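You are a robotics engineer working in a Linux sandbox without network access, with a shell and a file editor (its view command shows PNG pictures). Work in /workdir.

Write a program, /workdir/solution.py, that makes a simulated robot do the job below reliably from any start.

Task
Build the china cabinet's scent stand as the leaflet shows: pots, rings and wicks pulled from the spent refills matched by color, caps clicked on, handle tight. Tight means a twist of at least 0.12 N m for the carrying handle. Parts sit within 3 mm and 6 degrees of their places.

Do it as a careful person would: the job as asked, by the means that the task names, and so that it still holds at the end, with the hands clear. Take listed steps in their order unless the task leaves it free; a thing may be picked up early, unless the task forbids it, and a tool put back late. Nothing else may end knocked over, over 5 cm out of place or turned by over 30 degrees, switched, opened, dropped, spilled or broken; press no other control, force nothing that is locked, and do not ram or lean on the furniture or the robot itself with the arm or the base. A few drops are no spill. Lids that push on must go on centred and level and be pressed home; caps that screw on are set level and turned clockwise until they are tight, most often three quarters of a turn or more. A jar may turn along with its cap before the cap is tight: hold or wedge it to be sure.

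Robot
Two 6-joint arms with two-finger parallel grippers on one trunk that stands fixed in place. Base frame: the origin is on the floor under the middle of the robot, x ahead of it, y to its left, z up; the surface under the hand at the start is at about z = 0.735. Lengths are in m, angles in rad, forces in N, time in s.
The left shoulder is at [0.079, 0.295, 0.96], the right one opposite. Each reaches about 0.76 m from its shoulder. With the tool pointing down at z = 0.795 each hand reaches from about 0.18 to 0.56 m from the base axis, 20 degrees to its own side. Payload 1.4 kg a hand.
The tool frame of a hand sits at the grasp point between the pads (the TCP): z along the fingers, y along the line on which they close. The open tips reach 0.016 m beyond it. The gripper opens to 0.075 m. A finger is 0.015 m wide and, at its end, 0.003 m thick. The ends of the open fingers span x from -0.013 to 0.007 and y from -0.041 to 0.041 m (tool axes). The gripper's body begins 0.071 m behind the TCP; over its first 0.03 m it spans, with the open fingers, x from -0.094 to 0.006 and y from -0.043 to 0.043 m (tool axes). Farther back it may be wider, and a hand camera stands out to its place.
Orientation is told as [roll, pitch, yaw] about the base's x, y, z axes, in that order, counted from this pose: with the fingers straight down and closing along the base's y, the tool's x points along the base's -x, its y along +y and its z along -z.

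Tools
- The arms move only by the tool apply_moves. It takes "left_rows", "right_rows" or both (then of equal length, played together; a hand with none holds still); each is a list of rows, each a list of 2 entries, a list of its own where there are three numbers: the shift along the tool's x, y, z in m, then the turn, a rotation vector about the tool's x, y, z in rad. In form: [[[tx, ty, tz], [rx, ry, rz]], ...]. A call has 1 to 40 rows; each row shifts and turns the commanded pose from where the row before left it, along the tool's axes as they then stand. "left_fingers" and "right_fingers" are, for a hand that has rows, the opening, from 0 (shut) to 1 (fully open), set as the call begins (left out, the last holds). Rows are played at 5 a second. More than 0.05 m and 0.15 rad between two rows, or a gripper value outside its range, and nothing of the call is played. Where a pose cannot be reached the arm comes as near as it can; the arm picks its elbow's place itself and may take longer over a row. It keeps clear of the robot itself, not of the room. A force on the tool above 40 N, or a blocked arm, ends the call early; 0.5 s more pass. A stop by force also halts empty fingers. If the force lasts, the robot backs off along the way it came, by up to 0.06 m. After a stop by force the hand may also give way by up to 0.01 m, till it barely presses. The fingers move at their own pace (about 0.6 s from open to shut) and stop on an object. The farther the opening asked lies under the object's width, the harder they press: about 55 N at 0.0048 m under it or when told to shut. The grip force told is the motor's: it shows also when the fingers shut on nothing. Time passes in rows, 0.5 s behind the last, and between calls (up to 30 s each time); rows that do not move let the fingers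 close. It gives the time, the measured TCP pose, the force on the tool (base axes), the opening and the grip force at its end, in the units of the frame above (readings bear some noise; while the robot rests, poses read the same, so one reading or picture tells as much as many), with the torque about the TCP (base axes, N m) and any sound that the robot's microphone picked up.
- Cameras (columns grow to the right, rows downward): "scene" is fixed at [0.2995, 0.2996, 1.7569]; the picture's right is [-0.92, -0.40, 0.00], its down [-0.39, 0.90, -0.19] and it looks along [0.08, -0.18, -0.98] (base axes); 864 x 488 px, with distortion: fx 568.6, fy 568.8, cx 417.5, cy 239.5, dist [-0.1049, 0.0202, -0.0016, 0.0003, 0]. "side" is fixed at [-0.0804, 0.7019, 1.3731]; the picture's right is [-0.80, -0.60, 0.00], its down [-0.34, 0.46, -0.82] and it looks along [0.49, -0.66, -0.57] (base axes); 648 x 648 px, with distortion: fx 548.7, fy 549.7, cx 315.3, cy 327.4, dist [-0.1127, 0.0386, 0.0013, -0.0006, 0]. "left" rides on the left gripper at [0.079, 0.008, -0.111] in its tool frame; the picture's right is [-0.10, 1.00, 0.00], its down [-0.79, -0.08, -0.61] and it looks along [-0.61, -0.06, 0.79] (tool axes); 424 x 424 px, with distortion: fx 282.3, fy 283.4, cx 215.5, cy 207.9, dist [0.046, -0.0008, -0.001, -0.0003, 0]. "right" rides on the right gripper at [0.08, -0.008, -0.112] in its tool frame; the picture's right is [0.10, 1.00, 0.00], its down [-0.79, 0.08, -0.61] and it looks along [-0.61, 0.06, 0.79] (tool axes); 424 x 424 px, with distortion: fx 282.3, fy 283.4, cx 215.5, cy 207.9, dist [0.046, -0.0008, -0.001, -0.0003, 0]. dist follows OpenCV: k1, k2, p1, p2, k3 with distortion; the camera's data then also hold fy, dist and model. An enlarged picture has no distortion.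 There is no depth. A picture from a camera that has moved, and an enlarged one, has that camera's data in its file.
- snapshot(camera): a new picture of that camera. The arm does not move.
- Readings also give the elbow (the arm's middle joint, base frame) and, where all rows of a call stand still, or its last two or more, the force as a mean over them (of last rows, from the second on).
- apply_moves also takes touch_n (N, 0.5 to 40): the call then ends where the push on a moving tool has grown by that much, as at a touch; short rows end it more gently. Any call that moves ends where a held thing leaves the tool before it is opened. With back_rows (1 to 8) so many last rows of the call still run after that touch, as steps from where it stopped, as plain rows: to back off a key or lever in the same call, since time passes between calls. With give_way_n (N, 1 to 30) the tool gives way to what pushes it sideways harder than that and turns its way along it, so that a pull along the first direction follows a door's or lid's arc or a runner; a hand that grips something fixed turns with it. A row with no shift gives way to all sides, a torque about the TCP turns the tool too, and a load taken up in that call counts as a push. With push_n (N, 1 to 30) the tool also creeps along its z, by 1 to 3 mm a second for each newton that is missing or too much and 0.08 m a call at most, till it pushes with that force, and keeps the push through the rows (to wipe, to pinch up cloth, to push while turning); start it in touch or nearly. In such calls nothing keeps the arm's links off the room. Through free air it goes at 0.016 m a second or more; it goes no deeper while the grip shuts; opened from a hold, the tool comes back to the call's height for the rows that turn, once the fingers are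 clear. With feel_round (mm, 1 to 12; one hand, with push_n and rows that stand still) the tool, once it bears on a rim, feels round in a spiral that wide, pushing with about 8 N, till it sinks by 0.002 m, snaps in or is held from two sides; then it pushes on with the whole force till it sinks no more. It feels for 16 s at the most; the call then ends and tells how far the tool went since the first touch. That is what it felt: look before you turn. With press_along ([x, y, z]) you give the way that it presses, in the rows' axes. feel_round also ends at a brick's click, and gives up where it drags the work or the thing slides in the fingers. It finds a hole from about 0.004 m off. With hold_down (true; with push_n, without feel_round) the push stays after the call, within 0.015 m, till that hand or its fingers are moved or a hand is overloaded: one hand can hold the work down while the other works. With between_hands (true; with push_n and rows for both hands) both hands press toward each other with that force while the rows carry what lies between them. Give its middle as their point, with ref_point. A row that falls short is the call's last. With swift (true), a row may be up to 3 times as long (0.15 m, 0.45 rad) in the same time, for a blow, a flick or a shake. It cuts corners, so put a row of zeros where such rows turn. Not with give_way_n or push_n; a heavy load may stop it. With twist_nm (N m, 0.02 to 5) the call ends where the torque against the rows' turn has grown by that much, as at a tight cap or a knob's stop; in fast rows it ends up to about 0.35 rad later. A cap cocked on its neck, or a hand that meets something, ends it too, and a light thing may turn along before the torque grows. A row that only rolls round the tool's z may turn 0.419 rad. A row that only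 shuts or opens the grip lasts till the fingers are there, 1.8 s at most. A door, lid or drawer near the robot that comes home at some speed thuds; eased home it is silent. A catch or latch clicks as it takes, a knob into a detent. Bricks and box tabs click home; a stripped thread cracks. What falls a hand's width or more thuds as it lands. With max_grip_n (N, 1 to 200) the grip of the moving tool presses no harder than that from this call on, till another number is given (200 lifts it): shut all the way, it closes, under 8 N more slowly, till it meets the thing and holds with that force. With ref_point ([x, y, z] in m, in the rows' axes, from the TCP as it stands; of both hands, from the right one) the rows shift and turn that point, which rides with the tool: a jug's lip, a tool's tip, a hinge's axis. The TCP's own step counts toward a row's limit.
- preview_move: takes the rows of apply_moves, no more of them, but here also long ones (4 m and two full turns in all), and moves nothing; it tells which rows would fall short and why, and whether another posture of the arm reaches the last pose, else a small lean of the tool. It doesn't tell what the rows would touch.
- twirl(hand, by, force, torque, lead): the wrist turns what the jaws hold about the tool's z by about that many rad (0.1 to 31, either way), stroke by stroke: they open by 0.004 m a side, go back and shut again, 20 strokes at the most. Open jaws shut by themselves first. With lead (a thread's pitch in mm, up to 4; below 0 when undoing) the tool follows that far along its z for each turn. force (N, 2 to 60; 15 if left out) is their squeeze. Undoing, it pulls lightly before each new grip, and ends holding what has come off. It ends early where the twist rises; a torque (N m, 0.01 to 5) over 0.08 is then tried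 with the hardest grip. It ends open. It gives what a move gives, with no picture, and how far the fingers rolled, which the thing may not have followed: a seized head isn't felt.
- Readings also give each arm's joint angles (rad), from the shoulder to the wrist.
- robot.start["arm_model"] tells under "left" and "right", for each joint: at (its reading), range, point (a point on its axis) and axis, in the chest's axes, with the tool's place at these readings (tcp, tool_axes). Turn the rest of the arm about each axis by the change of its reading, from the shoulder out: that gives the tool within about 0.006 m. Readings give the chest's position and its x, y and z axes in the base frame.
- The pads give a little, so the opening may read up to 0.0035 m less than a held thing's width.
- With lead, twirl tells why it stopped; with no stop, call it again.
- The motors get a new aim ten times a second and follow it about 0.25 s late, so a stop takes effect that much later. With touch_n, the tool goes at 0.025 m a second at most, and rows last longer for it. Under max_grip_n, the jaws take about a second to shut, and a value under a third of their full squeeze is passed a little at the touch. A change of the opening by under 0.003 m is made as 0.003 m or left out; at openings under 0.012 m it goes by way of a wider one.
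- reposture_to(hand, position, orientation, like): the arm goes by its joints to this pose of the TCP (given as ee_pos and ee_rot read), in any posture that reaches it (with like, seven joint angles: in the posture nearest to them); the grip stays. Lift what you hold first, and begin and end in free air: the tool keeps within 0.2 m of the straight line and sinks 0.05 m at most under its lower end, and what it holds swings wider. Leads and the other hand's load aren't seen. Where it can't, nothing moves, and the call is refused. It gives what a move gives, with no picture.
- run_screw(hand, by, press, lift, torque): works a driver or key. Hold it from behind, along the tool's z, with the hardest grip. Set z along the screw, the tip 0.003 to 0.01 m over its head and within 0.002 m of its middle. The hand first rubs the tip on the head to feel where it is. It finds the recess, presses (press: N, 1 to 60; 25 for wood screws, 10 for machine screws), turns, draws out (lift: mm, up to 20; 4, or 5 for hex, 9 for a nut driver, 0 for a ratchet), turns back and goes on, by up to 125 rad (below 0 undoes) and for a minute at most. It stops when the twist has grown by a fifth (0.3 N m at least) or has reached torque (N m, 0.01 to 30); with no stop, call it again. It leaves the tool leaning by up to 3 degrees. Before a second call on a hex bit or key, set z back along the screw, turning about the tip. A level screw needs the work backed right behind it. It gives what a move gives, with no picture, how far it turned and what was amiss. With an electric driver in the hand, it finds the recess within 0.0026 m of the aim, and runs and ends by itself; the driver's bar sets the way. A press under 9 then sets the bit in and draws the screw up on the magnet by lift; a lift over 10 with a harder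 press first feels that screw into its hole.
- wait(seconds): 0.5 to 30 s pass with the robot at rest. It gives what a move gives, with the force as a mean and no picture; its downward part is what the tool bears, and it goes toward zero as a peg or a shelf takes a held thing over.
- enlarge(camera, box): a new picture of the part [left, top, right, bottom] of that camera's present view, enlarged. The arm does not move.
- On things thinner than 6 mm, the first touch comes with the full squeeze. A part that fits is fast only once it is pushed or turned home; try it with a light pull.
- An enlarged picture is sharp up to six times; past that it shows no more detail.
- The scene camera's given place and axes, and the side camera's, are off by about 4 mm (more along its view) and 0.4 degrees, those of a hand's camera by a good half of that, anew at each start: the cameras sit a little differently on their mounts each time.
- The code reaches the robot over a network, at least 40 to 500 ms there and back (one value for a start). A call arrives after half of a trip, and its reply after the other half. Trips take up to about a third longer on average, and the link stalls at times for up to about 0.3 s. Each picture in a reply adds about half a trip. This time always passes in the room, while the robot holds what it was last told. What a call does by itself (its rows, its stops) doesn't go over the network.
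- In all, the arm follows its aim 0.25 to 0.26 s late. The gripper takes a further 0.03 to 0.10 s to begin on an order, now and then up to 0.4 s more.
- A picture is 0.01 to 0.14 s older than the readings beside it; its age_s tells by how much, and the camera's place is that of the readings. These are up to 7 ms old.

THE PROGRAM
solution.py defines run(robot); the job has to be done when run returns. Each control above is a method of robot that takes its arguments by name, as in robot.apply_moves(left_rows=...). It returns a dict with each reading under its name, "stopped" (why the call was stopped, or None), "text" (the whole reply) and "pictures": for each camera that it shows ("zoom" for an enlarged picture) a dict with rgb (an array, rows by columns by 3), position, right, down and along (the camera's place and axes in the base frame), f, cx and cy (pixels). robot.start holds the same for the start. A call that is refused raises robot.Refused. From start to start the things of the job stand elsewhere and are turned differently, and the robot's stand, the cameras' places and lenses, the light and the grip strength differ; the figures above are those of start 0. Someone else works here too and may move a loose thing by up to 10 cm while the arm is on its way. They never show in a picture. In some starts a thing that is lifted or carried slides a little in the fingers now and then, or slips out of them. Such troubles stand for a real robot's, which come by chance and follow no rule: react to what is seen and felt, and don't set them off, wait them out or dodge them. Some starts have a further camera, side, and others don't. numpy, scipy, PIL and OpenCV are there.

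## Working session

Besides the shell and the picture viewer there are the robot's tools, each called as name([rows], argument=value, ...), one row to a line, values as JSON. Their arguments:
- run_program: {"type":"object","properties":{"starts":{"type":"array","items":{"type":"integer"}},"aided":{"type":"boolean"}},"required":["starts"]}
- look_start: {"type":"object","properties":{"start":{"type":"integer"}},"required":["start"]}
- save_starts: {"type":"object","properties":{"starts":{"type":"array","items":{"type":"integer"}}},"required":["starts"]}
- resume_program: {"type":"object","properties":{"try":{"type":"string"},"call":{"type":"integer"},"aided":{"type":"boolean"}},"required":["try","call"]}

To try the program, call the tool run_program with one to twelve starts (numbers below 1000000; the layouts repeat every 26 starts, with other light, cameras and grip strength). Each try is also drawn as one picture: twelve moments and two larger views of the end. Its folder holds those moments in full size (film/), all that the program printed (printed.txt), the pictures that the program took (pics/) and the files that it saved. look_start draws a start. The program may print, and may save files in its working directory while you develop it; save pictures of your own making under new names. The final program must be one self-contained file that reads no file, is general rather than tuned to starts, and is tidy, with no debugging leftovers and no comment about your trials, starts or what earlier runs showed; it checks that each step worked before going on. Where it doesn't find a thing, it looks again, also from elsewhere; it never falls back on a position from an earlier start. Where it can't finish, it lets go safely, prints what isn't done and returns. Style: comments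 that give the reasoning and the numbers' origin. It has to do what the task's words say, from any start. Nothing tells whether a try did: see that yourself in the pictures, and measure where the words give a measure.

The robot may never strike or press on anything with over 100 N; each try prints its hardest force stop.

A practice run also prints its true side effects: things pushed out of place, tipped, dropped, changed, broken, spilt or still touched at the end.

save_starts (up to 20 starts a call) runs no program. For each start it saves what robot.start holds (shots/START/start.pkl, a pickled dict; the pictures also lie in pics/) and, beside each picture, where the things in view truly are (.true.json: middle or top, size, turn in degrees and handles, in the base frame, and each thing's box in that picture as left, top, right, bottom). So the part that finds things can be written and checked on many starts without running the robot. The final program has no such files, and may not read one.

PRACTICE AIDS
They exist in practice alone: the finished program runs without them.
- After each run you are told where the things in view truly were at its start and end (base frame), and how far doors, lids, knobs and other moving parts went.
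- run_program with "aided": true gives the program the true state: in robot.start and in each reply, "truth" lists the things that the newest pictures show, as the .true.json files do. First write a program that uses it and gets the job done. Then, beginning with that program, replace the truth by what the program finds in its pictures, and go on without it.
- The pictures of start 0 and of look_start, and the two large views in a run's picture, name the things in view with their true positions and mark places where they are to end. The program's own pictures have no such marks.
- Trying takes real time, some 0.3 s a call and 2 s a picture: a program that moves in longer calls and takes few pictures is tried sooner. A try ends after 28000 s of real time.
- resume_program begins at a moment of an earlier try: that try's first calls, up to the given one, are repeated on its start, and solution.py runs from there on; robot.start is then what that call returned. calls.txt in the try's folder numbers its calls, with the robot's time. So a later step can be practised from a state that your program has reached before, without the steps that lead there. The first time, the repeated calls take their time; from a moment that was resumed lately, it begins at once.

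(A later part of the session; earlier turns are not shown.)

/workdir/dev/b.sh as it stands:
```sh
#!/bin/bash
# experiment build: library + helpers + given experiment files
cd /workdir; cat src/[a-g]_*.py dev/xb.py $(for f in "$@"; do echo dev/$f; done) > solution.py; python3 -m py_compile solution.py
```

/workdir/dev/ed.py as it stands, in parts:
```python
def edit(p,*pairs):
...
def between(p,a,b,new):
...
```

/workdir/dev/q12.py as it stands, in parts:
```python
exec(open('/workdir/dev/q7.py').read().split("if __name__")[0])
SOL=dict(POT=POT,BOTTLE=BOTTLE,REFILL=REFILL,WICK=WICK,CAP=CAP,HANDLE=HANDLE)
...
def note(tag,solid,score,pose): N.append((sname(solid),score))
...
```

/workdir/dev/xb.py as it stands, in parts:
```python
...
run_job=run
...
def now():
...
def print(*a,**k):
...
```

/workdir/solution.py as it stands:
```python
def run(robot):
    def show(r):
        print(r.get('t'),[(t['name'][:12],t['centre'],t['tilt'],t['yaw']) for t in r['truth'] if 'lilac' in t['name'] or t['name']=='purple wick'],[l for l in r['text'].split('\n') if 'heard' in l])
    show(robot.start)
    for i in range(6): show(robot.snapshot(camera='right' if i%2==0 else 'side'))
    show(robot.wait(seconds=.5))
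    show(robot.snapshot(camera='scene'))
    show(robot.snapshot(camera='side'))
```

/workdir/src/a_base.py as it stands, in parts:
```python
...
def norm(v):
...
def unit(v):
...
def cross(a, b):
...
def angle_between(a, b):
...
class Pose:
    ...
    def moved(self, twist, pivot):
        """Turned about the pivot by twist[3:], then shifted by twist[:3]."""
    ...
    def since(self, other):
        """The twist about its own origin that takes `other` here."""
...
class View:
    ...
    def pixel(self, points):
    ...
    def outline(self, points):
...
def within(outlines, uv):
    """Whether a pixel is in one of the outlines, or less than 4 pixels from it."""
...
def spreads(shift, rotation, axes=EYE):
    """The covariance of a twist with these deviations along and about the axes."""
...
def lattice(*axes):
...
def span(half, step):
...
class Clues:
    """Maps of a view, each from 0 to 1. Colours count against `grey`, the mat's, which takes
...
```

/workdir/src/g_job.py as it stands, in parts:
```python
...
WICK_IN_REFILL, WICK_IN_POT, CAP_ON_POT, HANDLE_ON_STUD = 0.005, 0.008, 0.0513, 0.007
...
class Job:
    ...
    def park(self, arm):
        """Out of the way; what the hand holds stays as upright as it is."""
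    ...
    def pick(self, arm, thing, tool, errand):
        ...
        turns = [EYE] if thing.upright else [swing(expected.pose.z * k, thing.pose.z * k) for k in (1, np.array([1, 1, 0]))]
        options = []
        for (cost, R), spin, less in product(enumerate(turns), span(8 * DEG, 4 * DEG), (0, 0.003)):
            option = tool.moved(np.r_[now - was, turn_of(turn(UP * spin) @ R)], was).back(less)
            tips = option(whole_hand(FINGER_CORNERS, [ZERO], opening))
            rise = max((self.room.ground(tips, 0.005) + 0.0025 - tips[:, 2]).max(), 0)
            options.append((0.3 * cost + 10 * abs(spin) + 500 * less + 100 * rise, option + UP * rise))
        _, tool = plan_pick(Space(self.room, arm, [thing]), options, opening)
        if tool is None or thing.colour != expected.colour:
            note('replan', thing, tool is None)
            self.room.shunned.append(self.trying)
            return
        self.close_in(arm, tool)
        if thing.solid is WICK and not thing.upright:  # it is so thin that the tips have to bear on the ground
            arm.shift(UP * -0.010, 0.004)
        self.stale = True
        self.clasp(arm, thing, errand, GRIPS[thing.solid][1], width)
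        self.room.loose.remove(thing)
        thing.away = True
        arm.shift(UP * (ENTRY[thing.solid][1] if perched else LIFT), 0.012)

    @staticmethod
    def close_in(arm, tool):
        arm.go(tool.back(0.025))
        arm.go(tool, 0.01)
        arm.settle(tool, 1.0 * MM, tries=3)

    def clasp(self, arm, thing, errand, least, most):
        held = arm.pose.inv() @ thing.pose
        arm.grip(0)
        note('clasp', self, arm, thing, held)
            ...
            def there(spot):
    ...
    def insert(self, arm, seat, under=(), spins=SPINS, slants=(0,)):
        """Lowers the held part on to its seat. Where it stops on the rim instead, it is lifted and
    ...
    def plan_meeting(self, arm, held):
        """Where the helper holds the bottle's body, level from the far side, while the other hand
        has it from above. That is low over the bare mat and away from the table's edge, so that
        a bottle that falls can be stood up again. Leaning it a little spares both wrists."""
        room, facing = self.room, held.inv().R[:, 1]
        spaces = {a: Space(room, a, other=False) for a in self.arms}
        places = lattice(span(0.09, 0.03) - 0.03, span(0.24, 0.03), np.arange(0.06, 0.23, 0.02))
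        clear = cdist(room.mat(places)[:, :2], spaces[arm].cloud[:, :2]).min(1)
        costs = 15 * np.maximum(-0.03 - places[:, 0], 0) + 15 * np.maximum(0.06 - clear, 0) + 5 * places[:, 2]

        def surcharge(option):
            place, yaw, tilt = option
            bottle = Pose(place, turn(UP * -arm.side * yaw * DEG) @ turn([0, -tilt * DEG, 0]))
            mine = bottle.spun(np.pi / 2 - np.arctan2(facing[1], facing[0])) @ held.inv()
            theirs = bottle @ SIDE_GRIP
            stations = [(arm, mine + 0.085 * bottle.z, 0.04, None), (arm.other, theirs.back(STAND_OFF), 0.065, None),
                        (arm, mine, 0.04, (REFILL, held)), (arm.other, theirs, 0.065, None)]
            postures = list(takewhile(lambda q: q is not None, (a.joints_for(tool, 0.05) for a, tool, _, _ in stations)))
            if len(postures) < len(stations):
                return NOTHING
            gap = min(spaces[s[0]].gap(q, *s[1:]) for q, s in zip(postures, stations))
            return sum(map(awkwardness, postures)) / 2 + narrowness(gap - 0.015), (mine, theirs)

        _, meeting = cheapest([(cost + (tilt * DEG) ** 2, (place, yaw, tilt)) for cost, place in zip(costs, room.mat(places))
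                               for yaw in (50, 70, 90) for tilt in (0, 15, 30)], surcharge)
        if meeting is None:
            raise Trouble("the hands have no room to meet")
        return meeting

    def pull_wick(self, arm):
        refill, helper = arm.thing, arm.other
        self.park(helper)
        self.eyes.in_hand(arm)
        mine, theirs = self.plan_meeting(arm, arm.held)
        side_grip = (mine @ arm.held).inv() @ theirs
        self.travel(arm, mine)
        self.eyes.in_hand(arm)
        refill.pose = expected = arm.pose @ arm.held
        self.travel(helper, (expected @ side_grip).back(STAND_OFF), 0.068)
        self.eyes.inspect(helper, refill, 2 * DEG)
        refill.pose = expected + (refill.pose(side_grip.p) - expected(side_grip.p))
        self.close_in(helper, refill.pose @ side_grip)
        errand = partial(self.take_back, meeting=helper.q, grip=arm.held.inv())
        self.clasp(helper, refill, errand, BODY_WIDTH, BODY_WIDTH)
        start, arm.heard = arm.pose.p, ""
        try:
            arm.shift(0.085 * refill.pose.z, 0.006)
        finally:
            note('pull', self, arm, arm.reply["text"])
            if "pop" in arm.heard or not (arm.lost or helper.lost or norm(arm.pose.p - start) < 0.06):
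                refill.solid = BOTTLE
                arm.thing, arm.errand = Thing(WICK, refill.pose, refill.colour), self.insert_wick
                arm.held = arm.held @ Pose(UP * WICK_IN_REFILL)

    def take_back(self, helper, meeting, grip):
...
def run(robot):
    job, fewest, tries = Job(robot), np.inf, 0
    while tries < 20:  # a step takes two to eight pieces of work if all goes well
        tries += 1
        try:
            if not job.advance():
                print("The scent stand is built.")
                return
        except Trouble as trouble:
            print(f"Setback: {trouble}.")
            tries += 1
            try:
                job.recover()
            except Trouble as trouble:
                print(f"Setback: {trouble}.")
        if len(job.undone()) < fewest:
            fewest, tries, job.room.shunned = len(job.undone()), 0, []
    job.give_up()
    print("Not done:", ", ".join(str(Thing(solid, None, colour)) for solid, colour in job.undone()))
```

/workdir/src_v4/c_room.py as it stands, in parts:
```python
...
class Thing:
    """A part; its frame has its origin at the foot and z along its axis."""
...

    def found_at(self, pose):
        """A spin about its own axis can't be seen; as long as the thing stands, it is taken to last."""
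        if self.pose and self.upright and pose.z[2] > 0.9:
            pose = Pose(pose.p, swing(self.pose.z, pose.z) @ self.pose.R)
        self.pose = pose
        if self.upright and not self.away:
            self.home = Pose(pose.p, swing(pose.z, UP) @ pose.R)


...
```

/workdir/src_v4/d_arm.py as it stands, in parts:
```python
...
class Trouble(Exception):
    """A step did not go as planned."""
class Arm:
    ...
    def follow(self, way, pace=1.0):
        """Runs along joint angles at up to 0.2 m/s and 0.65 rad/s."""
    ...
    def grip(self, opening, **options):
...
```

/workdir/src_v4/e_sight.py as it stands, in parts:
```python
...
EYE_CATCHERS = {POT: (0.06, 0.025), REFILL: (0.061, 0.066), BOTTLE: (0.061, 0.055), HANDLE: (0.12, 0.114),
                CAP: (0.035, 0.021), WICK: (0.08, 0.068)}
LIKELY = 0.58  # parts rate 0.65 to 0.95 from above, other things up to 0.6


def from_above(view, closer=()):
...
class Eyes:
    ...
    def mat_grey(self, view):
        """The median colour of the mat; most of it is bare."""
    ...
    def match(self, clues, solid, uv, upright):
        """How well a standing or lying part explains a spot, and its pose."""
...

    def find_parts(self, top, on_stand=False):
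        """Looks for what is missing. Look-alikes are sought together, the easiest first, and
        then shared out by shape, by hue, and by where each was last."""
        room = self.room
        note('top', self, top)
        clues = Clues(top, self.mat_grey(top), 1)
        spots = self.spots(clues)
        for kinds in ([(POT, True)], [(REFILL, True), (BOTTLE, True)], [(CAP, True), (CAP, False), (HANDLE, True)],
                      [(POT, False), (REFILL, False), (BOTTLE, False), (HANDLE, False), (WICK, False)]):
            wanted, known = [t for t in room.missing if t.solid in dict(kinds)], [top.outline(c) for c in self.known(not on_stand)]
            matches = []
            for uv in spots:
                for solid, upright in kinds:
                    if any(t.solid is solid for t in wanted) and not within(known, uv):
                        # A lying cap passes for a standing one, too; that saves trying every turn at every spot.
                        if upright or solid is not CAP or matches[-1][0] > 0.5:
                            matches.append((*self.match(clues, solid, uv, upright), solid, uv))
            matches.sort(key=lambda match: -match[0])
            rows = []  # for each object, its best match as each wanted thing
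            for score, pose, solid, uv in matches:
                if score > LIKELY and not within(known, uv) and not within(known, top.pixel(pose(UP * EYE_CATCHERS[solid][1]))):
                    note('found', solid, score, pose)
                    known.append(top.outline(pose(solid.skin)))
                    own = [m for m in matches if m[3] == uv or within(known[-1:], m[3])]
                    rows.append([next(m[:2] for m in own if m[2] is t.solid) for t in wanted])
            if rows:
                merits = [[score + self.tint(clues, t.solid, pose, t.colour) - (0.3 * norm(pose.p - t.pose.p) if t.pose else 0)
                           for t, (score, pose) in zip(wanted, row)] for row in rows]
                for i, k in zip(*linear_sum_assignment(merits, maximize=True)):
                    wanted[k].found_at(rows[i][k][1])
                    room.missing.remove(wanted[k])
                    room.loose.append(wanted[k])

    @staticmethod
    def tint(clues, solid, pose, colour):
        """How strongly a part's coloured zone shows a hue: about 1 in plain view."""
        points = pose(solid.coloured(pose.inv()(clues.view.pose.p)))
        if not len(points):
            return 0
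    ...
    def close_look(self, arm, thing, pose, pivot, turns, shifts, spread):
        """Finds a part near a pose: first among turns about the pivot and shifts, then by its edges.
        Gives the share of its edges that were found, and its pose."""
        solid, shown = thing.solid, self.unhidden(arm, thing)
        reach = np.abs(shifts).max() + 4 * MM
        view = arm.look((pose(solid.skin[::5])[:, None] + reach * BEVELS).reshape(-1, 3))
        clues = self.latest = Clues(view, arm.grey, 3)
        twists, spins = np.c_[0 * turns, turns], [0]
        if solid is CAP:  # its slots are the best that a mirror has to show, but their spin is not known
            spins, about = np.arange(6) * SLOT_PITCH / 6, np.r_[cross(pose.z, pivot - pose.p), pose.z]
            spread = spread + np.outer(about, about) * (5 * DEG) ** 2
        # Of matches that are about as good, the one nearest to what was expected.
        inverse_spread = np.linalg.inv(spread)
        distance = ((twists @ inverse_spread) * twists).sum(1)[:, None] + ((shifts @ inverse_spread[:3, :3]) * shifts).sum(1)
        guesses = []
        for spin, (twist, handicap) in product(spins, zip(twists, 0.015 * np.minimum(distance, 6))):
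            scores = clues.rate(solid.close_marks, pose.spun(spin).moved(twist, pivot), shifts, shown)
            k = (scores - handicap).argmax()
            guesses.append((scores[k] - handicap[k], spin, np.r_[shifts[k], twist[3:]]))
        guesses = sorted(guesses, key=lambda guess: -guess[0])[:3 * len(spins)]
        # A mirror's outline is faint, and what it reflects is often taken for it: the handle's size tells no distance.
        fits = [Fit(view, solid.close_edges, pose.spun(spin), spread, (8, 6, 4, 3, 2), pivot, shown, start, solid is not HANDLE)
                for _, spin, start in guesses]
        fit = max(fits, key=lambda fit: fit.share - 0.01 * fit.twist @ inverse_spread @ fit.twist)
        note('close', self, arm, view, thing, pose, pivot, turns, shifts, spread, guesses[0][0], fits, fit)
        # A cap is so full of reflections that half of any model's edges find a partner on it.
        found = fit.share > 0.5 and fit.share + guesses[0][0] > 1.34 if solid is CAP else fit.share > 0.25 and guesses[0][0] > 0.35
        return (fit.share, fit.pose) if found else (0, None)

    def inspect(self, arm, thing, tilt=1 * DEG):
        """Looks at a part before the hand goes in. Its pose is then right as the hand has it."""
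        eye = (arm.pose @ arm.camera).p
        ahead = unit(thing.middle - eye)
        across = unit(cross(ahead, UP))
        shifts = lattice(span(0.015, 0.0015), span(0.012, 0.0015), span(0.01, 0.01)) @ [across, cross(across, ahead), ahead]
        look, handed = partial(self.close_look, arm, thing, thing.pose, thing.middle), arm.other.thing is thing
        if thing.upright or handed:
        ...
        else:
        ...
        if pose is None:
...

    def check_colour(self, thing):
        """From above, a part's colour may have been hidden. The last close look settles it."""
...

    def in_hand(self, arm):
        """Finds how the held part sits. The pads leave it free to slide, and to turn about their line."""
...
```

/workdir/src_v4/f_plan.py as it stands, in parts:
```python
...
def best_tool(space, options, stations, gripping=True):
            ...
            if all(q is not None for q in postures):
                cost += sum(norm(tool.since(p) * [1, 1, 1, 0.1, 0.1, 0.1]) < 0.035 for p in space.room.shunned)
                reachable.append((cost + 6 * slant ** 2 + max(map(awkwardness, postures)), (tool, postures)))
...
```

```bash
cd /workdir && cat > /tmp/p.py <<'EOF'
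import sys;sys.path.insert(0,'/workdir/dev')
from ed import *
edit('src/g_job.py',
('np.arange(0.06, 0.23, 0.02))','np.arange(0.1, 0.23, 0.025))'),
('for yaw in (50, 70, 90) for tilt','for yaw in (70, 90, 110) for tilt'),
('''        self.park(helper)
        self.eyes.in_hand(arm)
        mine, theirs''','''        self.park(helper)
        if not self.eyes.in_hand(arm):
            self.check_bottle(arm)
        mine, theirs'''),
('''                refill.solid = BOTTLE
                arm.thing, arm.errand = Thing(WICK, refill.pose, refill.colour), self.insert_wick
                arm.held = arm.held @ Pose(UP * WICK_IN_REFILL)
''','''                self.part(arm)

    def part(self, arm):
        """From here on the refill is two things, of which this hand has the wick."""
        refill = arm.thing
        refill.solid = BOTTLE
        arm.thing, arm.errand, arm.setbacks = Thing(WICK, refill.pose, refill.colour), self.insert_wick, 0
        arm.held = arm.held @ Pose(UP * WICK_IN_REFILL)

    def check_bottle(self, arm):
        """A refill that doesn't show in the hand may be down to its bare wick."""
        refill, held, setbacks = arm.thing, arm.held, arm.setbacks
        self.part(arm)
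        if self.eyes.in_hand(arm):
            self.room.missing.append(refill)
            raise Trouble(f"the {refill} has fallen off its wick")
        refill.solid = REFILL
        arm.thing, arm.held, arm.errand, arm.setbacks = refill, held, self.pull_wick, setbacks
        raise Trouble(f"the {refill} has shifted in the fingers")
'''),
('''        if tool is None or thing.colour != expected.colour:
''','''        if tool is None or thing.colour != expected.colour or angle_between(thing.pose.z, expected.pose.z) > 45 * DEG:
'''),
('while tries < 20:  # a step takes two to eight pieces of work if all goes well','while tries < 32:  # a step takes two to eight pieces of work if all goes well'),
)
edit('src/f_plan.py',('cost += sum(norm(tool.since(p)','cost += 2 * sum(norm(tool.since(p)'))
edit('src/e_sight.py',
('''        # A cap is so full of reflections that half of any model's edges find a partner on it.
        found = fit.share > 0.5 and fit.share + guesses[0][0] > 1.34 if solid is CAP else fit.share > 0.25 and guesses[0][0] > 0.35
        return (fit.share, fit.pose) if found else (0, None)
''','''        # A cap is so full of reflections that half of any model's edges find a partner on it.
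        found = fit.share + min(guesses[0][0], fit.share + 0.3) > (1.34 if solid is CAP else 1.0)
        return (fit.share, fit.pose) if found else (0, None)
'''),
)
between('src/e_sight.py','        look, handed = partial(self.close_look','    def check_colour','''        pose, handed = thing.pose, arm.other.thing is thing
        if thing.upright or handed:
            guesses = [(pose, lattice(*[span(tilt, 6 * DEG)] * 2, [0]), spreads(np.array([6, 6, 4 if handed else 2]) * MM, tilt))]
        else:  # it may lie level, or be propped on the mat's edge or on its neck; a cap may be the other way round
            level = span(24 * DEG, 8 * DEG)[:, None] * UP, spreads(np.array([6, 6, 2]) * MM, np.array([3, 3, 12]) * DEG)
            propped = lattice(np.array([-18, -9, 9, 18]) * DEG, span(24 * DEG, 12 * DEG)) @ [unit(cross(UP, pose.z)), UP]
            guesses = [(pose, *level), (pose, propped, spreads(np.array([8, 8, 4]) * MM, 12 * DEG))]
            guesses += [(pose.moved(np.r_[ZERO, np.pi * UP], thing.middle), *level)] * (thing.solid is CAP)
        best, found = 0, None
        for pose, turns, spread in guesses:
            if best < 0.68:
                share, pose = self.close_look(arm, thing, pose, thing.middle, turns, shifts, spread)
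                if share > best + 0.03:
                    best, found = share, pose
        if found is None:
            raise Trouble(f"the {thing} is not where it was")
        thing.found_at(found)

''')
between('src/e_sight.py','    def find_parts(self','    @staticmethod\n    def tint','''    def find_parts(self, top, on_stand=False):
        """Looks for what is missing. Look-alikes are sought together, the easiest first, and
        then shared out by shape, by hue, and by where each was last."""
        room = self.room
        note('top', self, top)
        clues = Clues(top, self.mat_grey(top), 1)
        spots = self.spots(clues)
        for kinds, any_way in (([POT], False), ([REFILL, BOTTLE], False), ([CAP, HANDLE], False), (list(EYE_CATCHERS), True)):
            wanted = [t for t in room.missing if t.solid in kinds]
            # Where something else stood that no hand has touched, that is what stands there.
            others = [t.pose(t.solid.skin) for t in room.missing if t.solid not in kinds and t.pose and not t.away]
            known = [top.outline(cloud) for cloud in self.known(not on_stand) + others]
            looks = {t: t.looks(any_way) for t in wanted}
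            matches = []
            for uv in spots:
                for solid, upright in product(kinds, (True, False)):
                    if any((solid, upright) in looks[t] for t in wanted) and not within(known, uv):
                        # A lying cap passes for a standing one, too; that saves trying every turn at every spot.
                        if upright or solid is not CAP or matches[-1].score > 0.5:
                            matches.append(Match(*self.match(clues, solid, uv, upright), (solid, upright), uv))
            matches.sort(key=lambda match: -match.score)
            rows = []  # for each object, its best match as each wanted thing
            for score, pose, (solid, _), uv in matches:
                if score > LIKELY and not within(known, uv) and not within(known, top.pixel(pose(UP * EYE_CATCHERS[solid][1]))):
                    note('found', solid, score, pose)
                    known.append(top.outline(pose(solid.skin)))
                    own = [m for m in matches if m.spot == uv or within(known[-1:], m.spot)]
                    rows.append([next((m for m in own if m.look in looks[t]), Match(0, pose, None, uv)) for t in wanted])
            if rows:
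                merits = [[m.score + self.tint(clues, t.solid, m.pose, t.colour) - (0.3 * norm(m.pose.p - t.pose.p) if t.pose else 0)
                           for t, m in zip(wanted, row)] for row in rows]
                for i, k in zip(*linear_sum_assignment(merits, maximize=True)):
                    if rows[i][k].score > LIKELY - 0.15:
                        wanted[k].found_at(rows[i][k].pose)
                        room.missing.remove(wanted[k])
                        room.loose.append(wanted[k])

''')
edit('src/e_sight.py',("other things up to 0.6\n","other things up to 0.6\nMatch = namedtuple(\"Match\", \"score pose look spot\")\n"))
edit('src/c_room.py',('''    def found_at(self, pose):''','''    def looks(self, any_way):
        """What to look for, as (solid, upright). Caps roll about; the rest stands unless it has fallen."""
        may_lie = any_way or self.solid is CAP or self.away or self.pose and not self.upright
        return [(self.solid, True)] * (self.solid is not WICK) + [(self.solid, False)] * bool(may_lie)

    def found_at(self, pose):'''))
EOF
python3 /tmp/p.py; cat dev/q12.py
```

```text
exec(open('/workdir/dev/q7.py').read().split("if __name__")[0])
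SOL=dict(POT=POT,BOTTLE=BOTTLE,REFILL=REFILL,WICK=WICK,CAP=CAP,HANDLE=HANDLE)
sname=lambda s:[k for k,v in SOL.items() if v is s][0]
N=[]
def note(tag,solid,score,pose): N.append((sname(solid),score))
OUT={}
for s in (map(int,sys.argv[1:]) if sys.argv[1:] else range(26)):
    v=lview(over(s));g,room=room_for(s);e=Eyes(None,room,[]);t0=time.time();N.clear();e.find_parts(v);off=offset(s,room);T=truths(s);bad=[];worst=0
    for t in room.loose:
        key={POT:f'{t.colour} scent',REFILL:f'{t.colour} wick',CAP:'cap',HANDLE:'handle'}[t.solid]
        d,m=min(((norm((t.middle-off-m['centre'])[:2]),m) for m in T if key in m['name']),key=lambda x:x[0]);worst=max(worst,d)
        if d>0.008 or t.upright!=(m['tilt']<45): bad.append((key,round(d*1e3),t.upright))
    print(s,round(time.time()-t0,1),'missing',[sname(t.solid) for t in room.missing],bad,round(worst*1e3,1),[(n[0],round(float(x),2)) for n,x in N[8:]])
    OUT[s]=[(sname(t.solid),t.colour,t.pose.p,t.pose.R) for t in room.loose]
if len(OUT)==26: pickle.dump(OUT,open('/workdir/dev/parts.pkl','wb'))
```

```bash
cd /workdir && export OMP_NUM_THREADS=1; (python3 dev/q12.py $(seq 0 12) > /tmp/o0 2>&1 &) ; python3 dev/q12.py $(seq 13 25) | cut -c1-150; sleep 4; cut -c1-150 /tmp/o0; python3 dev/rc.py 031_start114 cap 521 537; python3 dev/rc.py 031_start123 refill 254 256 259 296 303 321 233 235
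```

```text
Traceback (most recent call last):
  File "/workdir/dev/q12.py", line 8, in <module>
    v=lview(over(s));g,room=room_for(s);e=Eyes(None,room,[]);t0=time.time();N.clear();e.find_parts(v);off=offset(s,room);T=truths(s);bad=[];worst=0
                                                                                      ~~~~~~~~~~~~^^^
  File "<string>", line 1189, in find_parts
TypeError: note() missing 1 required positional argument: 'pose'
521   ok 11.3s sc 0.77 sh 0.65/228 other 0.51 old 0.51 mv [ 1.8 -5.8 -0.6] e-t [-7.3 -7.3 -0.2] tilt 91.7/90 yaw 105>-78/-166.0
537   ok 10.5s sc 0.77 sh 0.66/137 other 0.46 old 0.49 mv [  3.9 -11.7  -2. ] e-t [ -5.3 -13.2  -1.6] tilt 90.0/90 yaw 105>-78/-166.0
233 H ok 0.4s sc 0.95 sh 0.70/114 other 0.00 old 0.70 mv [0.2 1.4 0.9] e-t [ 3.3 -0.5  2.4] tilt 15.2/12 yaw 89>88/-135.0
235   ok 0.1s sc 0.88 sh 0.59/88 other 0.00 old 0.59 mv [-4.1 -3.9 -3.7] e-t [-0.8 -4.4 -2.3] tilt 14.5/12 yaw 88>94/-134.0
254 H NO 0.4s sc 0.41 sh 0.20/114 other 0.15 old 0.20 mv [-0.4 -0.   0.2] e-t [-4.8 -0.6 -3.1] tilt 14.1/13 yaw -172>-171/-19.0
256 H NO 0.3s sc 0.54 sh 0.24/116 other 0.25 old 0.24 mv [ 0.2 -0.3 -0.1] e-t [ 0.1 -0.5 -1.9] tilt 12.4/11 yaw 89>83/-116.0
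259   NO 0.1s sc 0.36 sh 0.34/80 other 0.00 old 0.34 mv [ 1.   1.7 -1.4] e-t [ 1.5  0.2 -3.1] tilt 15.0/11 yaw 89>101/-116.0
296   NO 0.1s sc 0.50 sh 0.34/127 other 0.00 old 0.34 mv [-6.  -9.1 -7.9] e-t [190.   50.  -34.9] tilt 1.9/0 yaw 32>77/-140.0
303   NO 0.1s sc 0.47 sh 0.40/136 other 0.00 old 0.40 mv [ 6.1 10.4 -0.6] e-t [196.   60.3 -35.6] tilt 1.0/0 yaw 77>104/-140.0
321   NO 0.1s sc 0.56 sh 0.35/137 other 0.00 old 0.35 mv [-3.6 -9.9  0.9] e-t [195.6  48.5 -36.6] tilt 3.1/0 yaw 108>90/-140.0Traceback (most recent call last):
  File "/workdir/dev/q12.py", line 8, in <module>
    v=lview(over(s));g,room=room_for(s);e=Eyes(None,room,[]);t0=time.time();N.clear();e.find_parts(v);off=offset(s,room);T=truths(s);bad=[];worst=0
                                                                                      ~~~~~~~~~~~~^^^
  File "<string>", line 1189, in find_parts
TypeError: note() missing 1 required positional argument: 'pose'
```

```bash
cd /workdir && sed -i "s/^def note(tag,solid,score,pose): N.append((sname(solid),score))/def note(tag,*a):\n    if tag=='found': N.append((sname(a[0]),a[1]))/" dev/q12.py; export OMP_NUM_THREADS=1; (python3 dev/q12.py $(seq 0 12) > /tmp/o0 2>&1 &) ; python3 dev/q12.py $(seq 13 25) | cut -c1-130; sleep 4; cut -c1-130 /tmp/o0
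```

```text
13 5.4 missing [] [] 3.1 [('C', 0.82), ('C', 0.8), ('H', 0.78), ('C', 0.77), ('C', 0.75)]
14 5.8 missing [] [] 2.0 [('C', 0.83), ('C', 0.8), ('C', 0.79), ('C', 0.77), ('H', 0.75)]
15 7.4 missing [] [] 3.7 [('C', 0.82), ('C', 0.79), ('C', 0.74), ('C', 0.72), ('H', 0.71)]
16 6.0 missing [] [] 3.3 [('C', 0.83), ('C', 0.81), ('C', 0.8), ('H', 0.79), ('C', 0.77)]
17 4.5 missing [] [] 2.0 [('C', 0.84), ('C', 0.82), ('C', 0.8), ('H', 0.78), ('C', 0.76)]
18 5.2 missing [] [] 4.2 [('C', 0.82), ('C', 0.81), ('C', 0.79), ('C', 0.79), ('H', 0.78), ('H', 0.61), ('H', 0.59)]
19 5.6 missing [] [] 3.5 [('C', 0.83), ('H', 0.82), ('C', 0.81), ('C', 0.81), ('C', 0.72)]
20 4.3 missing [] [] 3.2 [('C', 0.83), ('C', 0.79), ('C', 0.78), ('C', 0.78), ('H', 0.72)]
21 5.9 missing [] [] 2.3 [('C', 0.81), ('C', 0.8), ('H', 0.79), ('C', 0.79), ('C', 0.78)]
22 4.6 missing [] [] 3.1 [('C', 0.81), ('C', 0.8), ('H', 0.79), ('C', 0.75), ('C', 0.74)]
23 5.7 missing [] [] 2.5 [('C', 0.79), ('C', 0.77), ('C', 0.77), ('C', 0.76), ('H', 0.76)]
24 5.0 missing [] [] 2.6 [('C', 0.78), ('C', 0.77), ('C', 0.77), ('C', 0.75), ('H', 0.71)]
25 5.6 missing [] [] 2.6 [('C', 0.82), ('C', 0.81), ('C', 0.8), ('H', 0.75), ('C', 0.75)]
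```

```bash
cd /workdir && cut -c1-60 /tmp/o0; sed -n 1,200p dev/mock.py | head -120
```

```text
0 5.9 missing [] [] 3.3 [('C', 0.85), ('C', 0.83), ('C', 0.8
1 5.8 missing [] [] 2.8 [('C', 0.83), ('H', 0.82), ('C', 0.8
2 7.3 missing [] [] 2.1 [('C', 0.82), ('H', 0.81), ('C', 0.7
3 5.4 missing [] [] 4.1 [('C', 0.82), ('C', 0.8), ('C', 0.8)
4 5.7 missing [] [] 4.5 [('C', 0.8), ('C', 0.78), ('C', 0.78
5 7.1 missing [] [] 5.0 [('C', 0.79), ('C', 0.78), ('C', 0.7
6 5.9 missing [] [] 2.2 [('C', 0.81), ('C', 0.78), ('C', 0.7
7 5.8 missing [] [] 4.4 [('C', 0.82), ('H', 0.8), ('C', 0.8)
8 5.9 missing [] [] 1.3 [('C', 0.83), ('C', 0.83), ('H', 0.8
9 5.5 missing [] [] 5.2 [('C', 0.8), ('C', 0.79), ('H', 0.79
10 5.6 missing [] [] 2.4 [('C', 0.84), ('H', 0.82), ('C', 0.
11 6.7 missing [] [] 3.1 [('H', 0.83), ('C', 0.82), ('C', 0.
12 3.4 missing [] [] 4.1 [('C', 0.76), ('C', 0.75), ('C', 0.
"""Offline job for checking plans: the surveyed layout, perfect tracking, no physics."""
import os,sys,glob,pickle,time
sys.path.insert(0,'/workdir/dev')
exec(''.join(open(f).read() for f in sorted(glob.glob('/workdir/src/[a-g]_*.py'))))
np.set_printoptions(precision=3,suppress=True,linewidth=200)
SOLIDS=dict(POT=POT,BOTTLE=BOTTLE,REFILL=REFILL,WICK=WICK,CAP=CAP,HANDLE=HANDLE,STUD=STUD)
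FIX=pickle.load(open('/workdir/dev/fix.pkl','rb'));PARTS=pickle.load(open('/workdir/dev/parts.pkl','rb'))
EV=[]
def lean_of(arm): return round(np.arccos(np.clip(-arm.pose.z[2],-1,1))/DEG)
def note(tag,*a):
    if tag=='clasp': EV.append(f"{a[1].name[0]}:{a[2].solid.name[:3]}{lean_of(a[1])}")
    if tag=='replan': EV.append('?')
    if tag=='down': EV.append('v' if a[2].upright else '_')
    if tag=='press': arm=a[1];EV.append(f"P{lean_of(arm)}/{0.2/np.abs(jacobian(arm.base,arm.q)[2]/STIFFNESS).max():.0f}N")
    if tag=='stroke' and not a[3] and a[2]<4: EV.append(f"s{a[2]/DEG:.0f}")
class Mock:
    class Refused(Exception): pass
    def __init__(s,n): s.start=pickle.load(open(f'/workdir/shots/{n}/start.pkl','rb'));s.r={k:v for k,v in s.start.items() if k!='pictures'};s.t=0;s.calls=0;s.turned=0;s.want=0
    def apply_moves(s,**k):
        s.r.update(stopped=None,text='heard: snap' if 'snapnow' in s.__dict__ and s.__dict__.pop('snapnow') else '');s.calls+=1
        for arm in s.job.arms:
            n=arm.name;sign=-arm.side
            if n+'_fingers' in k: s.r[n+'_width']=k[n+'_fingers']*.075 or s.want
            if n+'_rows' not in k: continue
            P=arm.aim;s.t+=.7+.2*len(k[n+'_rows'])
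            for p,r in k[n+'_rows']:
                assert norm(p)<=.05 and norm(r)<=.15,(p,r)
                N=P@Pose(p,turn(r));q=inverse(arm.base,N)
                if q is None or (q<Q_LOW-.1).any() or (q>Q_HIGH+.09).any(): s.r['text']='out of reach';break
                P=N
                if 'twist_nm' in k:
                    s.turned+=norm(r)
                    if s.turned>8*np.pi: s.r['stopped']='torque';break
            q=inverse(arm.base,P);s.r[n+'_ee_pos']=P.p;s.r[n+'_ee_rot']=Rotation.from_matrix(P.R@FINGERS_DOWN).as_euler('xyz')
            s.r[n+'_joint angles']=[sign*q[0],q[1],0,q[2],q[3],sign*q[4]+np.pi/2,sign*q[5]]
        return dict(s.r)
class Blind(Eyes):
    def sight_stand(s,arm): pass
    def inspect(s,arm,thing,*a): thing.found_at(thing.pose)
    def check_colour(s,*a): pass
    def in_hand(s,arm): return True
RNG=np.random.default_rng(int(os.environ.get('SEED',0)))
class MJob(Job):
    def press(s,arm): s.robot.snapnow=1;return Job.press(s,arm)
    def survey(s):
        for a in s.arms: s.park(a)
        for t in s.room.loose:
            if getattr(t,'moved',0):
                t.moved=0;d=np.r_[RNG.normal(size=2)*3e-3,0]
                if t.upright: t.pose=Pose(flat(t.pose.p)+d+UP*MAT_Z)
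                else: t.pose=lying(t.solid,flat(t.middle)+d+UP*MAT_Z,np.arctan2(t.pose.z[1],t.pose.z[0])+RNG.normal()*7*DEG,t.solid.height/2)
        s.stale=False
    def clasp(s,arm,thing,errand,least,most):
        thing.moved=1
        s.robot.want=least if most<least+.012 and RNG.random()<.7 else most;Job.clasp(s,arm,thing,errand,least,most)
def job_for(s):
    m=Mock(s);job=m.job=MJob(m);r=job.room;r.stand,r.mat,r.leaflet=[Pose(*p) for p in FIX[s][1]];r.missing=[];job.eyes.__class__=Blind
    for a in job.arms: a.errors[:]=0;a.grey=1;a.follow(np.linspace(a.q,a.rest,30))
    r.loose=[Thing(SOLIDS[k],Pose(p,R),c) for k,c,p,R in PARTS[s]];return job
def build(job,wicks=True):
    r=job.room
    for c in HUES:
        pot=[t for t in r.loose if t.solid is POT and t.colour==c][0];r.loose.remove(pot);pot.pose=r.ring(c);r.built.append(pot)
        if wicks: r.built.append(Thing(WICK,r.ring(c)+UP*0.008,c));b=[t for t in r.loose if t.solid is REFILL and t.colour==c][0];b.solid=BOTTLE;b.home=b.pose
if __name__=='__main__':
    for s in map(int,sys.argv[2:]):
        job=job_for(s);EV.clear();t0=time.time()
        if sys.argv[1]=='caps': build(job)
        try:
            for i in range(90):
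                if not job.advance(): break
            else: EV.append('LOOP')
        except Trouble as e: EV.append('TROUBLE '+str(e))
        print(s,f'sim {job.robot.t:.0f} calls {job.robot.calls} cpu {time.time()-t0:.0f}',' '.join(EV),flush=True)
```

```bash
cd /workdir && ls runs | sed -n '/^02[4-7]/p' | tr '\n' ' '; for d in runs/026* runs/027*; do echo "== $d"; grep -h "SCEN\|FAULT\|Setback\|Not done\|built\.\|down.*refill\|plan.*refill" $d/printed.txt | cut -c1-130 | head -16; done
```

```text
024_start0 024_start1 024_start2 024_start3 024_start4 024_start5 025_start5 026_start52 026_start54 026_start65 026_start74 027_start100 027_start80 027_start83 027_start91 == runs/026_start52
Setback: the left arm stopped: stopped in row 7 (left hand): the held thing left the tool; the commanded pose is now the measured 
Setback: the stand is not where it was.
Setback: the stand is not where it was.
Setback: the stand is not where it was.
Setback: the stand is not where it was.
Setback: the stand is not where it was.
Setback: the stand is not where it was.
Setback: the stand is not where it was.
Setback: the stand is not where it was.
Not done: green pot, yellow wick, purple wick, red wick, green wick, yellow cap, purple cap, red cap, green cap, handle
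== runs/026_start54
[ 154 t  266 r  362 c  52] plan yellow refill left cost 0.0 at [0.3608 0.1817 0.7855] rest None
[ 212 t  383 r  565 c  56] down left yellow empty refill [0.3563 0.183  0.743 ]
[ 218 t  387 r  582 c  65] plan purple refill right cost 0.0 at [ 0.3598 -0.2914  0.7855] rest None
[ 274 t  506 r  764 c  69] down right purple empty refill [ 0.3611 -0.2928  0.743 ]
[ 280 t  509 r  780 c  78] plan red refill left cost 0.0 at [0.4364 0.2771 0.7855] rest None
[ 339 t  628 r  966 c  83] down left red empty refill [0.4336 0.2783 0.743 ]
[ 345 t  632 r  982 c  91] plan green refill right cost 0.0 at [ 0.4364 -0.3848  0.7855] rest None
[ 400 t  747 r 1154 c  96] down right green empty refill [ 0.4327 -0.3875  0.743 ]
Setback: the cap is not where it was.
Not done: purple cap, red cap, green cap, handle
== runs/026_start65
[ 157 t  204 r  301 c  47] plan yellow refill left cost 0.0 at [0.4578 0.2828 0.7855] rest None
[ 220 t  300 r  454 c  51] down left yellow empty refill [0.4594 0.284  0.743 ]
[ 228 t  303 r  468 c  57] plan purple refill right cost 0.1 at [ 0.4608 -0.1893  0.7855] rest None
Setback: the purple wick does not go in.
Setback: the purple wick does not go in.
Setback: the purple wick does not go in.
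Setback: the purple wick does not go in.
Setback: the purple wick does not go in.
Setback: the purple wick does not go in.
Setback: the purple wick does not go in.
Setback: the purple wick does not go in.
Not done: purple wick, red wick, green wick, yellow cap, purple cap, red cap, green cap, handle
== runs/026_start74
[ 153 t  238 r  328 c  46] plan yellow refill left cost 0.0 at [0.3582 0.3268 0.7855] rest None
[ 211 t  344 r  517 c  51] down left yellow empty refill [0.3593 0.3278 0.743 ]
[ 217 t  347 r  530 c  57] plan purple refill left cost 0.0 at [ 0.3591 -0.1458  0.7855] rest None
Setback: the fingers shut to 18.0 mm on the purple refill.
[ 236 t  380 r  565 c  65] plan purple refill left cost 0.0 at [ 0.3591 -0.1478  0.7855] rest None
[ 296 t  487 r  736 c  69] down left purple empty refill [ 0.3605 -0.1508  0.743 ]
[ 302 t  493 r  752 c  77] plan red refill left cost 0.0 at [0.4336 0.4208 0.7855] rest None
[ 355 t  598 r  923 c  82] down left red empty refill [0.4331 0.4243 0.743 ]
[ 361 t  601 r  937 c  89] plan green refill right cost 0.0 at [ 0.4354 -0.2418  0.7855] rest None
[ 415 t  710 r 1108 c  95] down right green empty refill [ 0.4361 -0.2402  0.743 ]
Setback: the cap does not click.
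Setback: the cap does not click.
Setback: the cap does not click.
Setback: the cap does not click.
Setback: the cap does not click.
Setback: the cap does not click.
== runs/027_start100
SCENARIO 2
[ 146 t  212 r  315 c  52] plan yellow refill left cost 0.0 at [0.3508 0.3329 0.7855] rest None
[ 165 t  258 r  383 c  55] FAULT: dropping yellow wick
Setback: the yellow wick has slipped from the left hand.
[ 195 t  317 r  499 c  65] down left yellow empty refill [0.3536 0.3357 0.743 ]
Setback: the fingers shut to 0.0 mm on the yellow wick.
Setback: the fingers shut to 0.0 mm on the yellow wick.
Setback: the fingers shut to 0.0 mm on the yellow wick.
Setback: the cap is not where it was.
Setback: the cap is not where it was.
Setback: the cap is not where it was.
Setback: the cap is not where it was.
Setback: the cap is not where it was.
Setback: the cap is not where it was.
Setback: the cap is not where it was.
Setback: the cap is not where it was.
== runs/027_start80
SCENARIO 3
[ 161 t  240 r  355 c  68] plan yellow refill left cost 0.0 at [0.3643 0.1856 0.7855] rest None
[ 172 t  262 r  375 c  69] FAULT: dropping yellow refill
Setback: the yellow refill has slipped from the left hand.
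[ 185 t  276 r  403 c  79] plan yellow refill left cost 0.0 at [0.3568 0.1837 0.7855] rest None
[ 245 t  383 r  592 c  85] down left yellow empty refill [0.3662 0.185  0.743 ]
[ 550 t  918 r 1388 c 246] FAULT: dropping handle
Setback: the handle has slipped from the right hand.
The scent stand is built.
== runs/027_start83
SCENARIO 1
[ 162 t  282 r  401 c  59] plan yellow refill left cost 0.0 at [0.3618 0.2849 0.7855] rest None
[ 214 t  391 r  573 c  64] FAULT: dropping yellow empty refill
Setback: the yellow empty refill has slipped from the left hand.
[ 229 t  406 r  614 c  77] plan yellow empty refill left cost 1.1 at [0.3001 0.0239 0.7637] rest [0.3856 0.1965 0.7675]
Setback: the fingers shut to 0.0 mm on the yellow empty refill.
[ 246 t  445 r  659 c  89] plan yellow empty refill right cost 0.6 at [0.3001 0.0239 0.7637] rest [ 0.4473 -0.1308  0.7645]
[ 258 t  490 r  699 c  90] down right yellow empty refill [ 0.5092 -0.1478  0.7639]
[ 266 t  495 r  721 c 101] plan yellow empty refill left cost 1.8 at [ 0.4837 -0.1385  0.7637] rest [0.4765 0.2878 0.8088]
Setback: the fingers shut to 0.0 mm on the yellow empty refill.
[ 286 t  536 r  769 c 113] plan yellow empty refill left cost 1.8 at [ 0.523  -0.1414  0.7637] rest [0.4765 0.2878 0.8088]
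[ 300 t  583 r  819 c 114] down left yellow empty refill [0.4785 0.2886 0.743 ]
[ 308 t  589 r  840 c 122] plan yellow empty refill left cost 0.0 at [0.4801 0.2897 0.7735] rest None
[ 321 t  625 r  877 c 123] down left yellow empty refill [0.3617 0.2865 0.743 ]
The scent stand is built.
== runs/027_start91
SCENARIO 0
[ 170 t  227 r  338 c  54] plan yellow refill left cost 0.1 at [0.4783 0.2741 0.7855] rest None
[ 225 t  321 r  508 c  59] down left yellow empty refill [0.4809 0.2808 0.743 ]
Setback: the fingers miss the handle.
Setback: the fingers miss the handle.
Setback: the fingers miss the handle.
Setback: the fingers miss the handle.
Setback: the fingers miss the handle.
Setback: the fingers miss the handle.
Setback: the fingers miss the handle.
Setback: the fingers miss the handle.
Setback: the fingers miss the handle.
Setback: the fingers miss the handle.
Not done: handle
```

```bash
cd /workdir && cat > dev/e35.py <<'EOF'
import os
def scenario(tag,n):
    for i in range(99):
        try: os.mkdir(f'/workdir/tmp/{tag}_{i}');return i%n
        except FileExistsError: pass
def with_faults(robot,steps,drops=(),secret=False):
    drops=list(drops);follow=Arm.follow
    def faulty(arm,way,pace=1.0):
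        if arm.thing and drops and arm.thing.solid is drops[0][0] and not arm.other.thing is arm.thing:
            _,share=drops.pop(0);print(now(),'FAULT: dropping',arm.thing)
            n=max(2,min(int(share*len(way)),len(way)-4));follow(arm,way[:n],pace);thing=arm.thing;arm.thing=None
            play=arm.play;arm.play=lambda aims,**k: play(aims,0.06);follow(arm,way[n-1:n+3],1);del arm.play
            arm.thing=thing;arm.grip(0)
        follow(arm,way,pace)
    Arm.follow=faulty
    pull=Job.pull_wick;todo=[1]*secret
    def pull2(job,arm):
        refill,held=arm.thing,arm.held
        pull(job,arm)
        if todo:
            todo.pop();print(now(),'FAULT: bottle off in secret');h=arm.other;h.thing=None;h.grip(.075)
            refill.solid=REFILL;arm.thing,arm.held,arm.errand=refill,held,job.pull_wick
            raise Trouble('fake')
    Job.pull_wick=pull2
    undone=Job.undone
    Job.undone=lambda job:[u for u in undone(job) if u in steps or u[0] is BOTTLE]
    LIMIT[:]=[420,1500]
    run_job(robot)
def main(robot):
    k=scenario('b',4);print('SCENARIO',k)
    def both(c): return [(POT,c),(WICK,c)]
    with_faults(robot,*[(both('yellow'),[],True),(both('green'),[],True),(both('purple'),[(REFILL,.55),(WICK,.1)]),([(HANDLE,None)],[(HANDLE,.3)])][k])
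EOF
dev/b.sh e35.py
```

```text
(no output)
```

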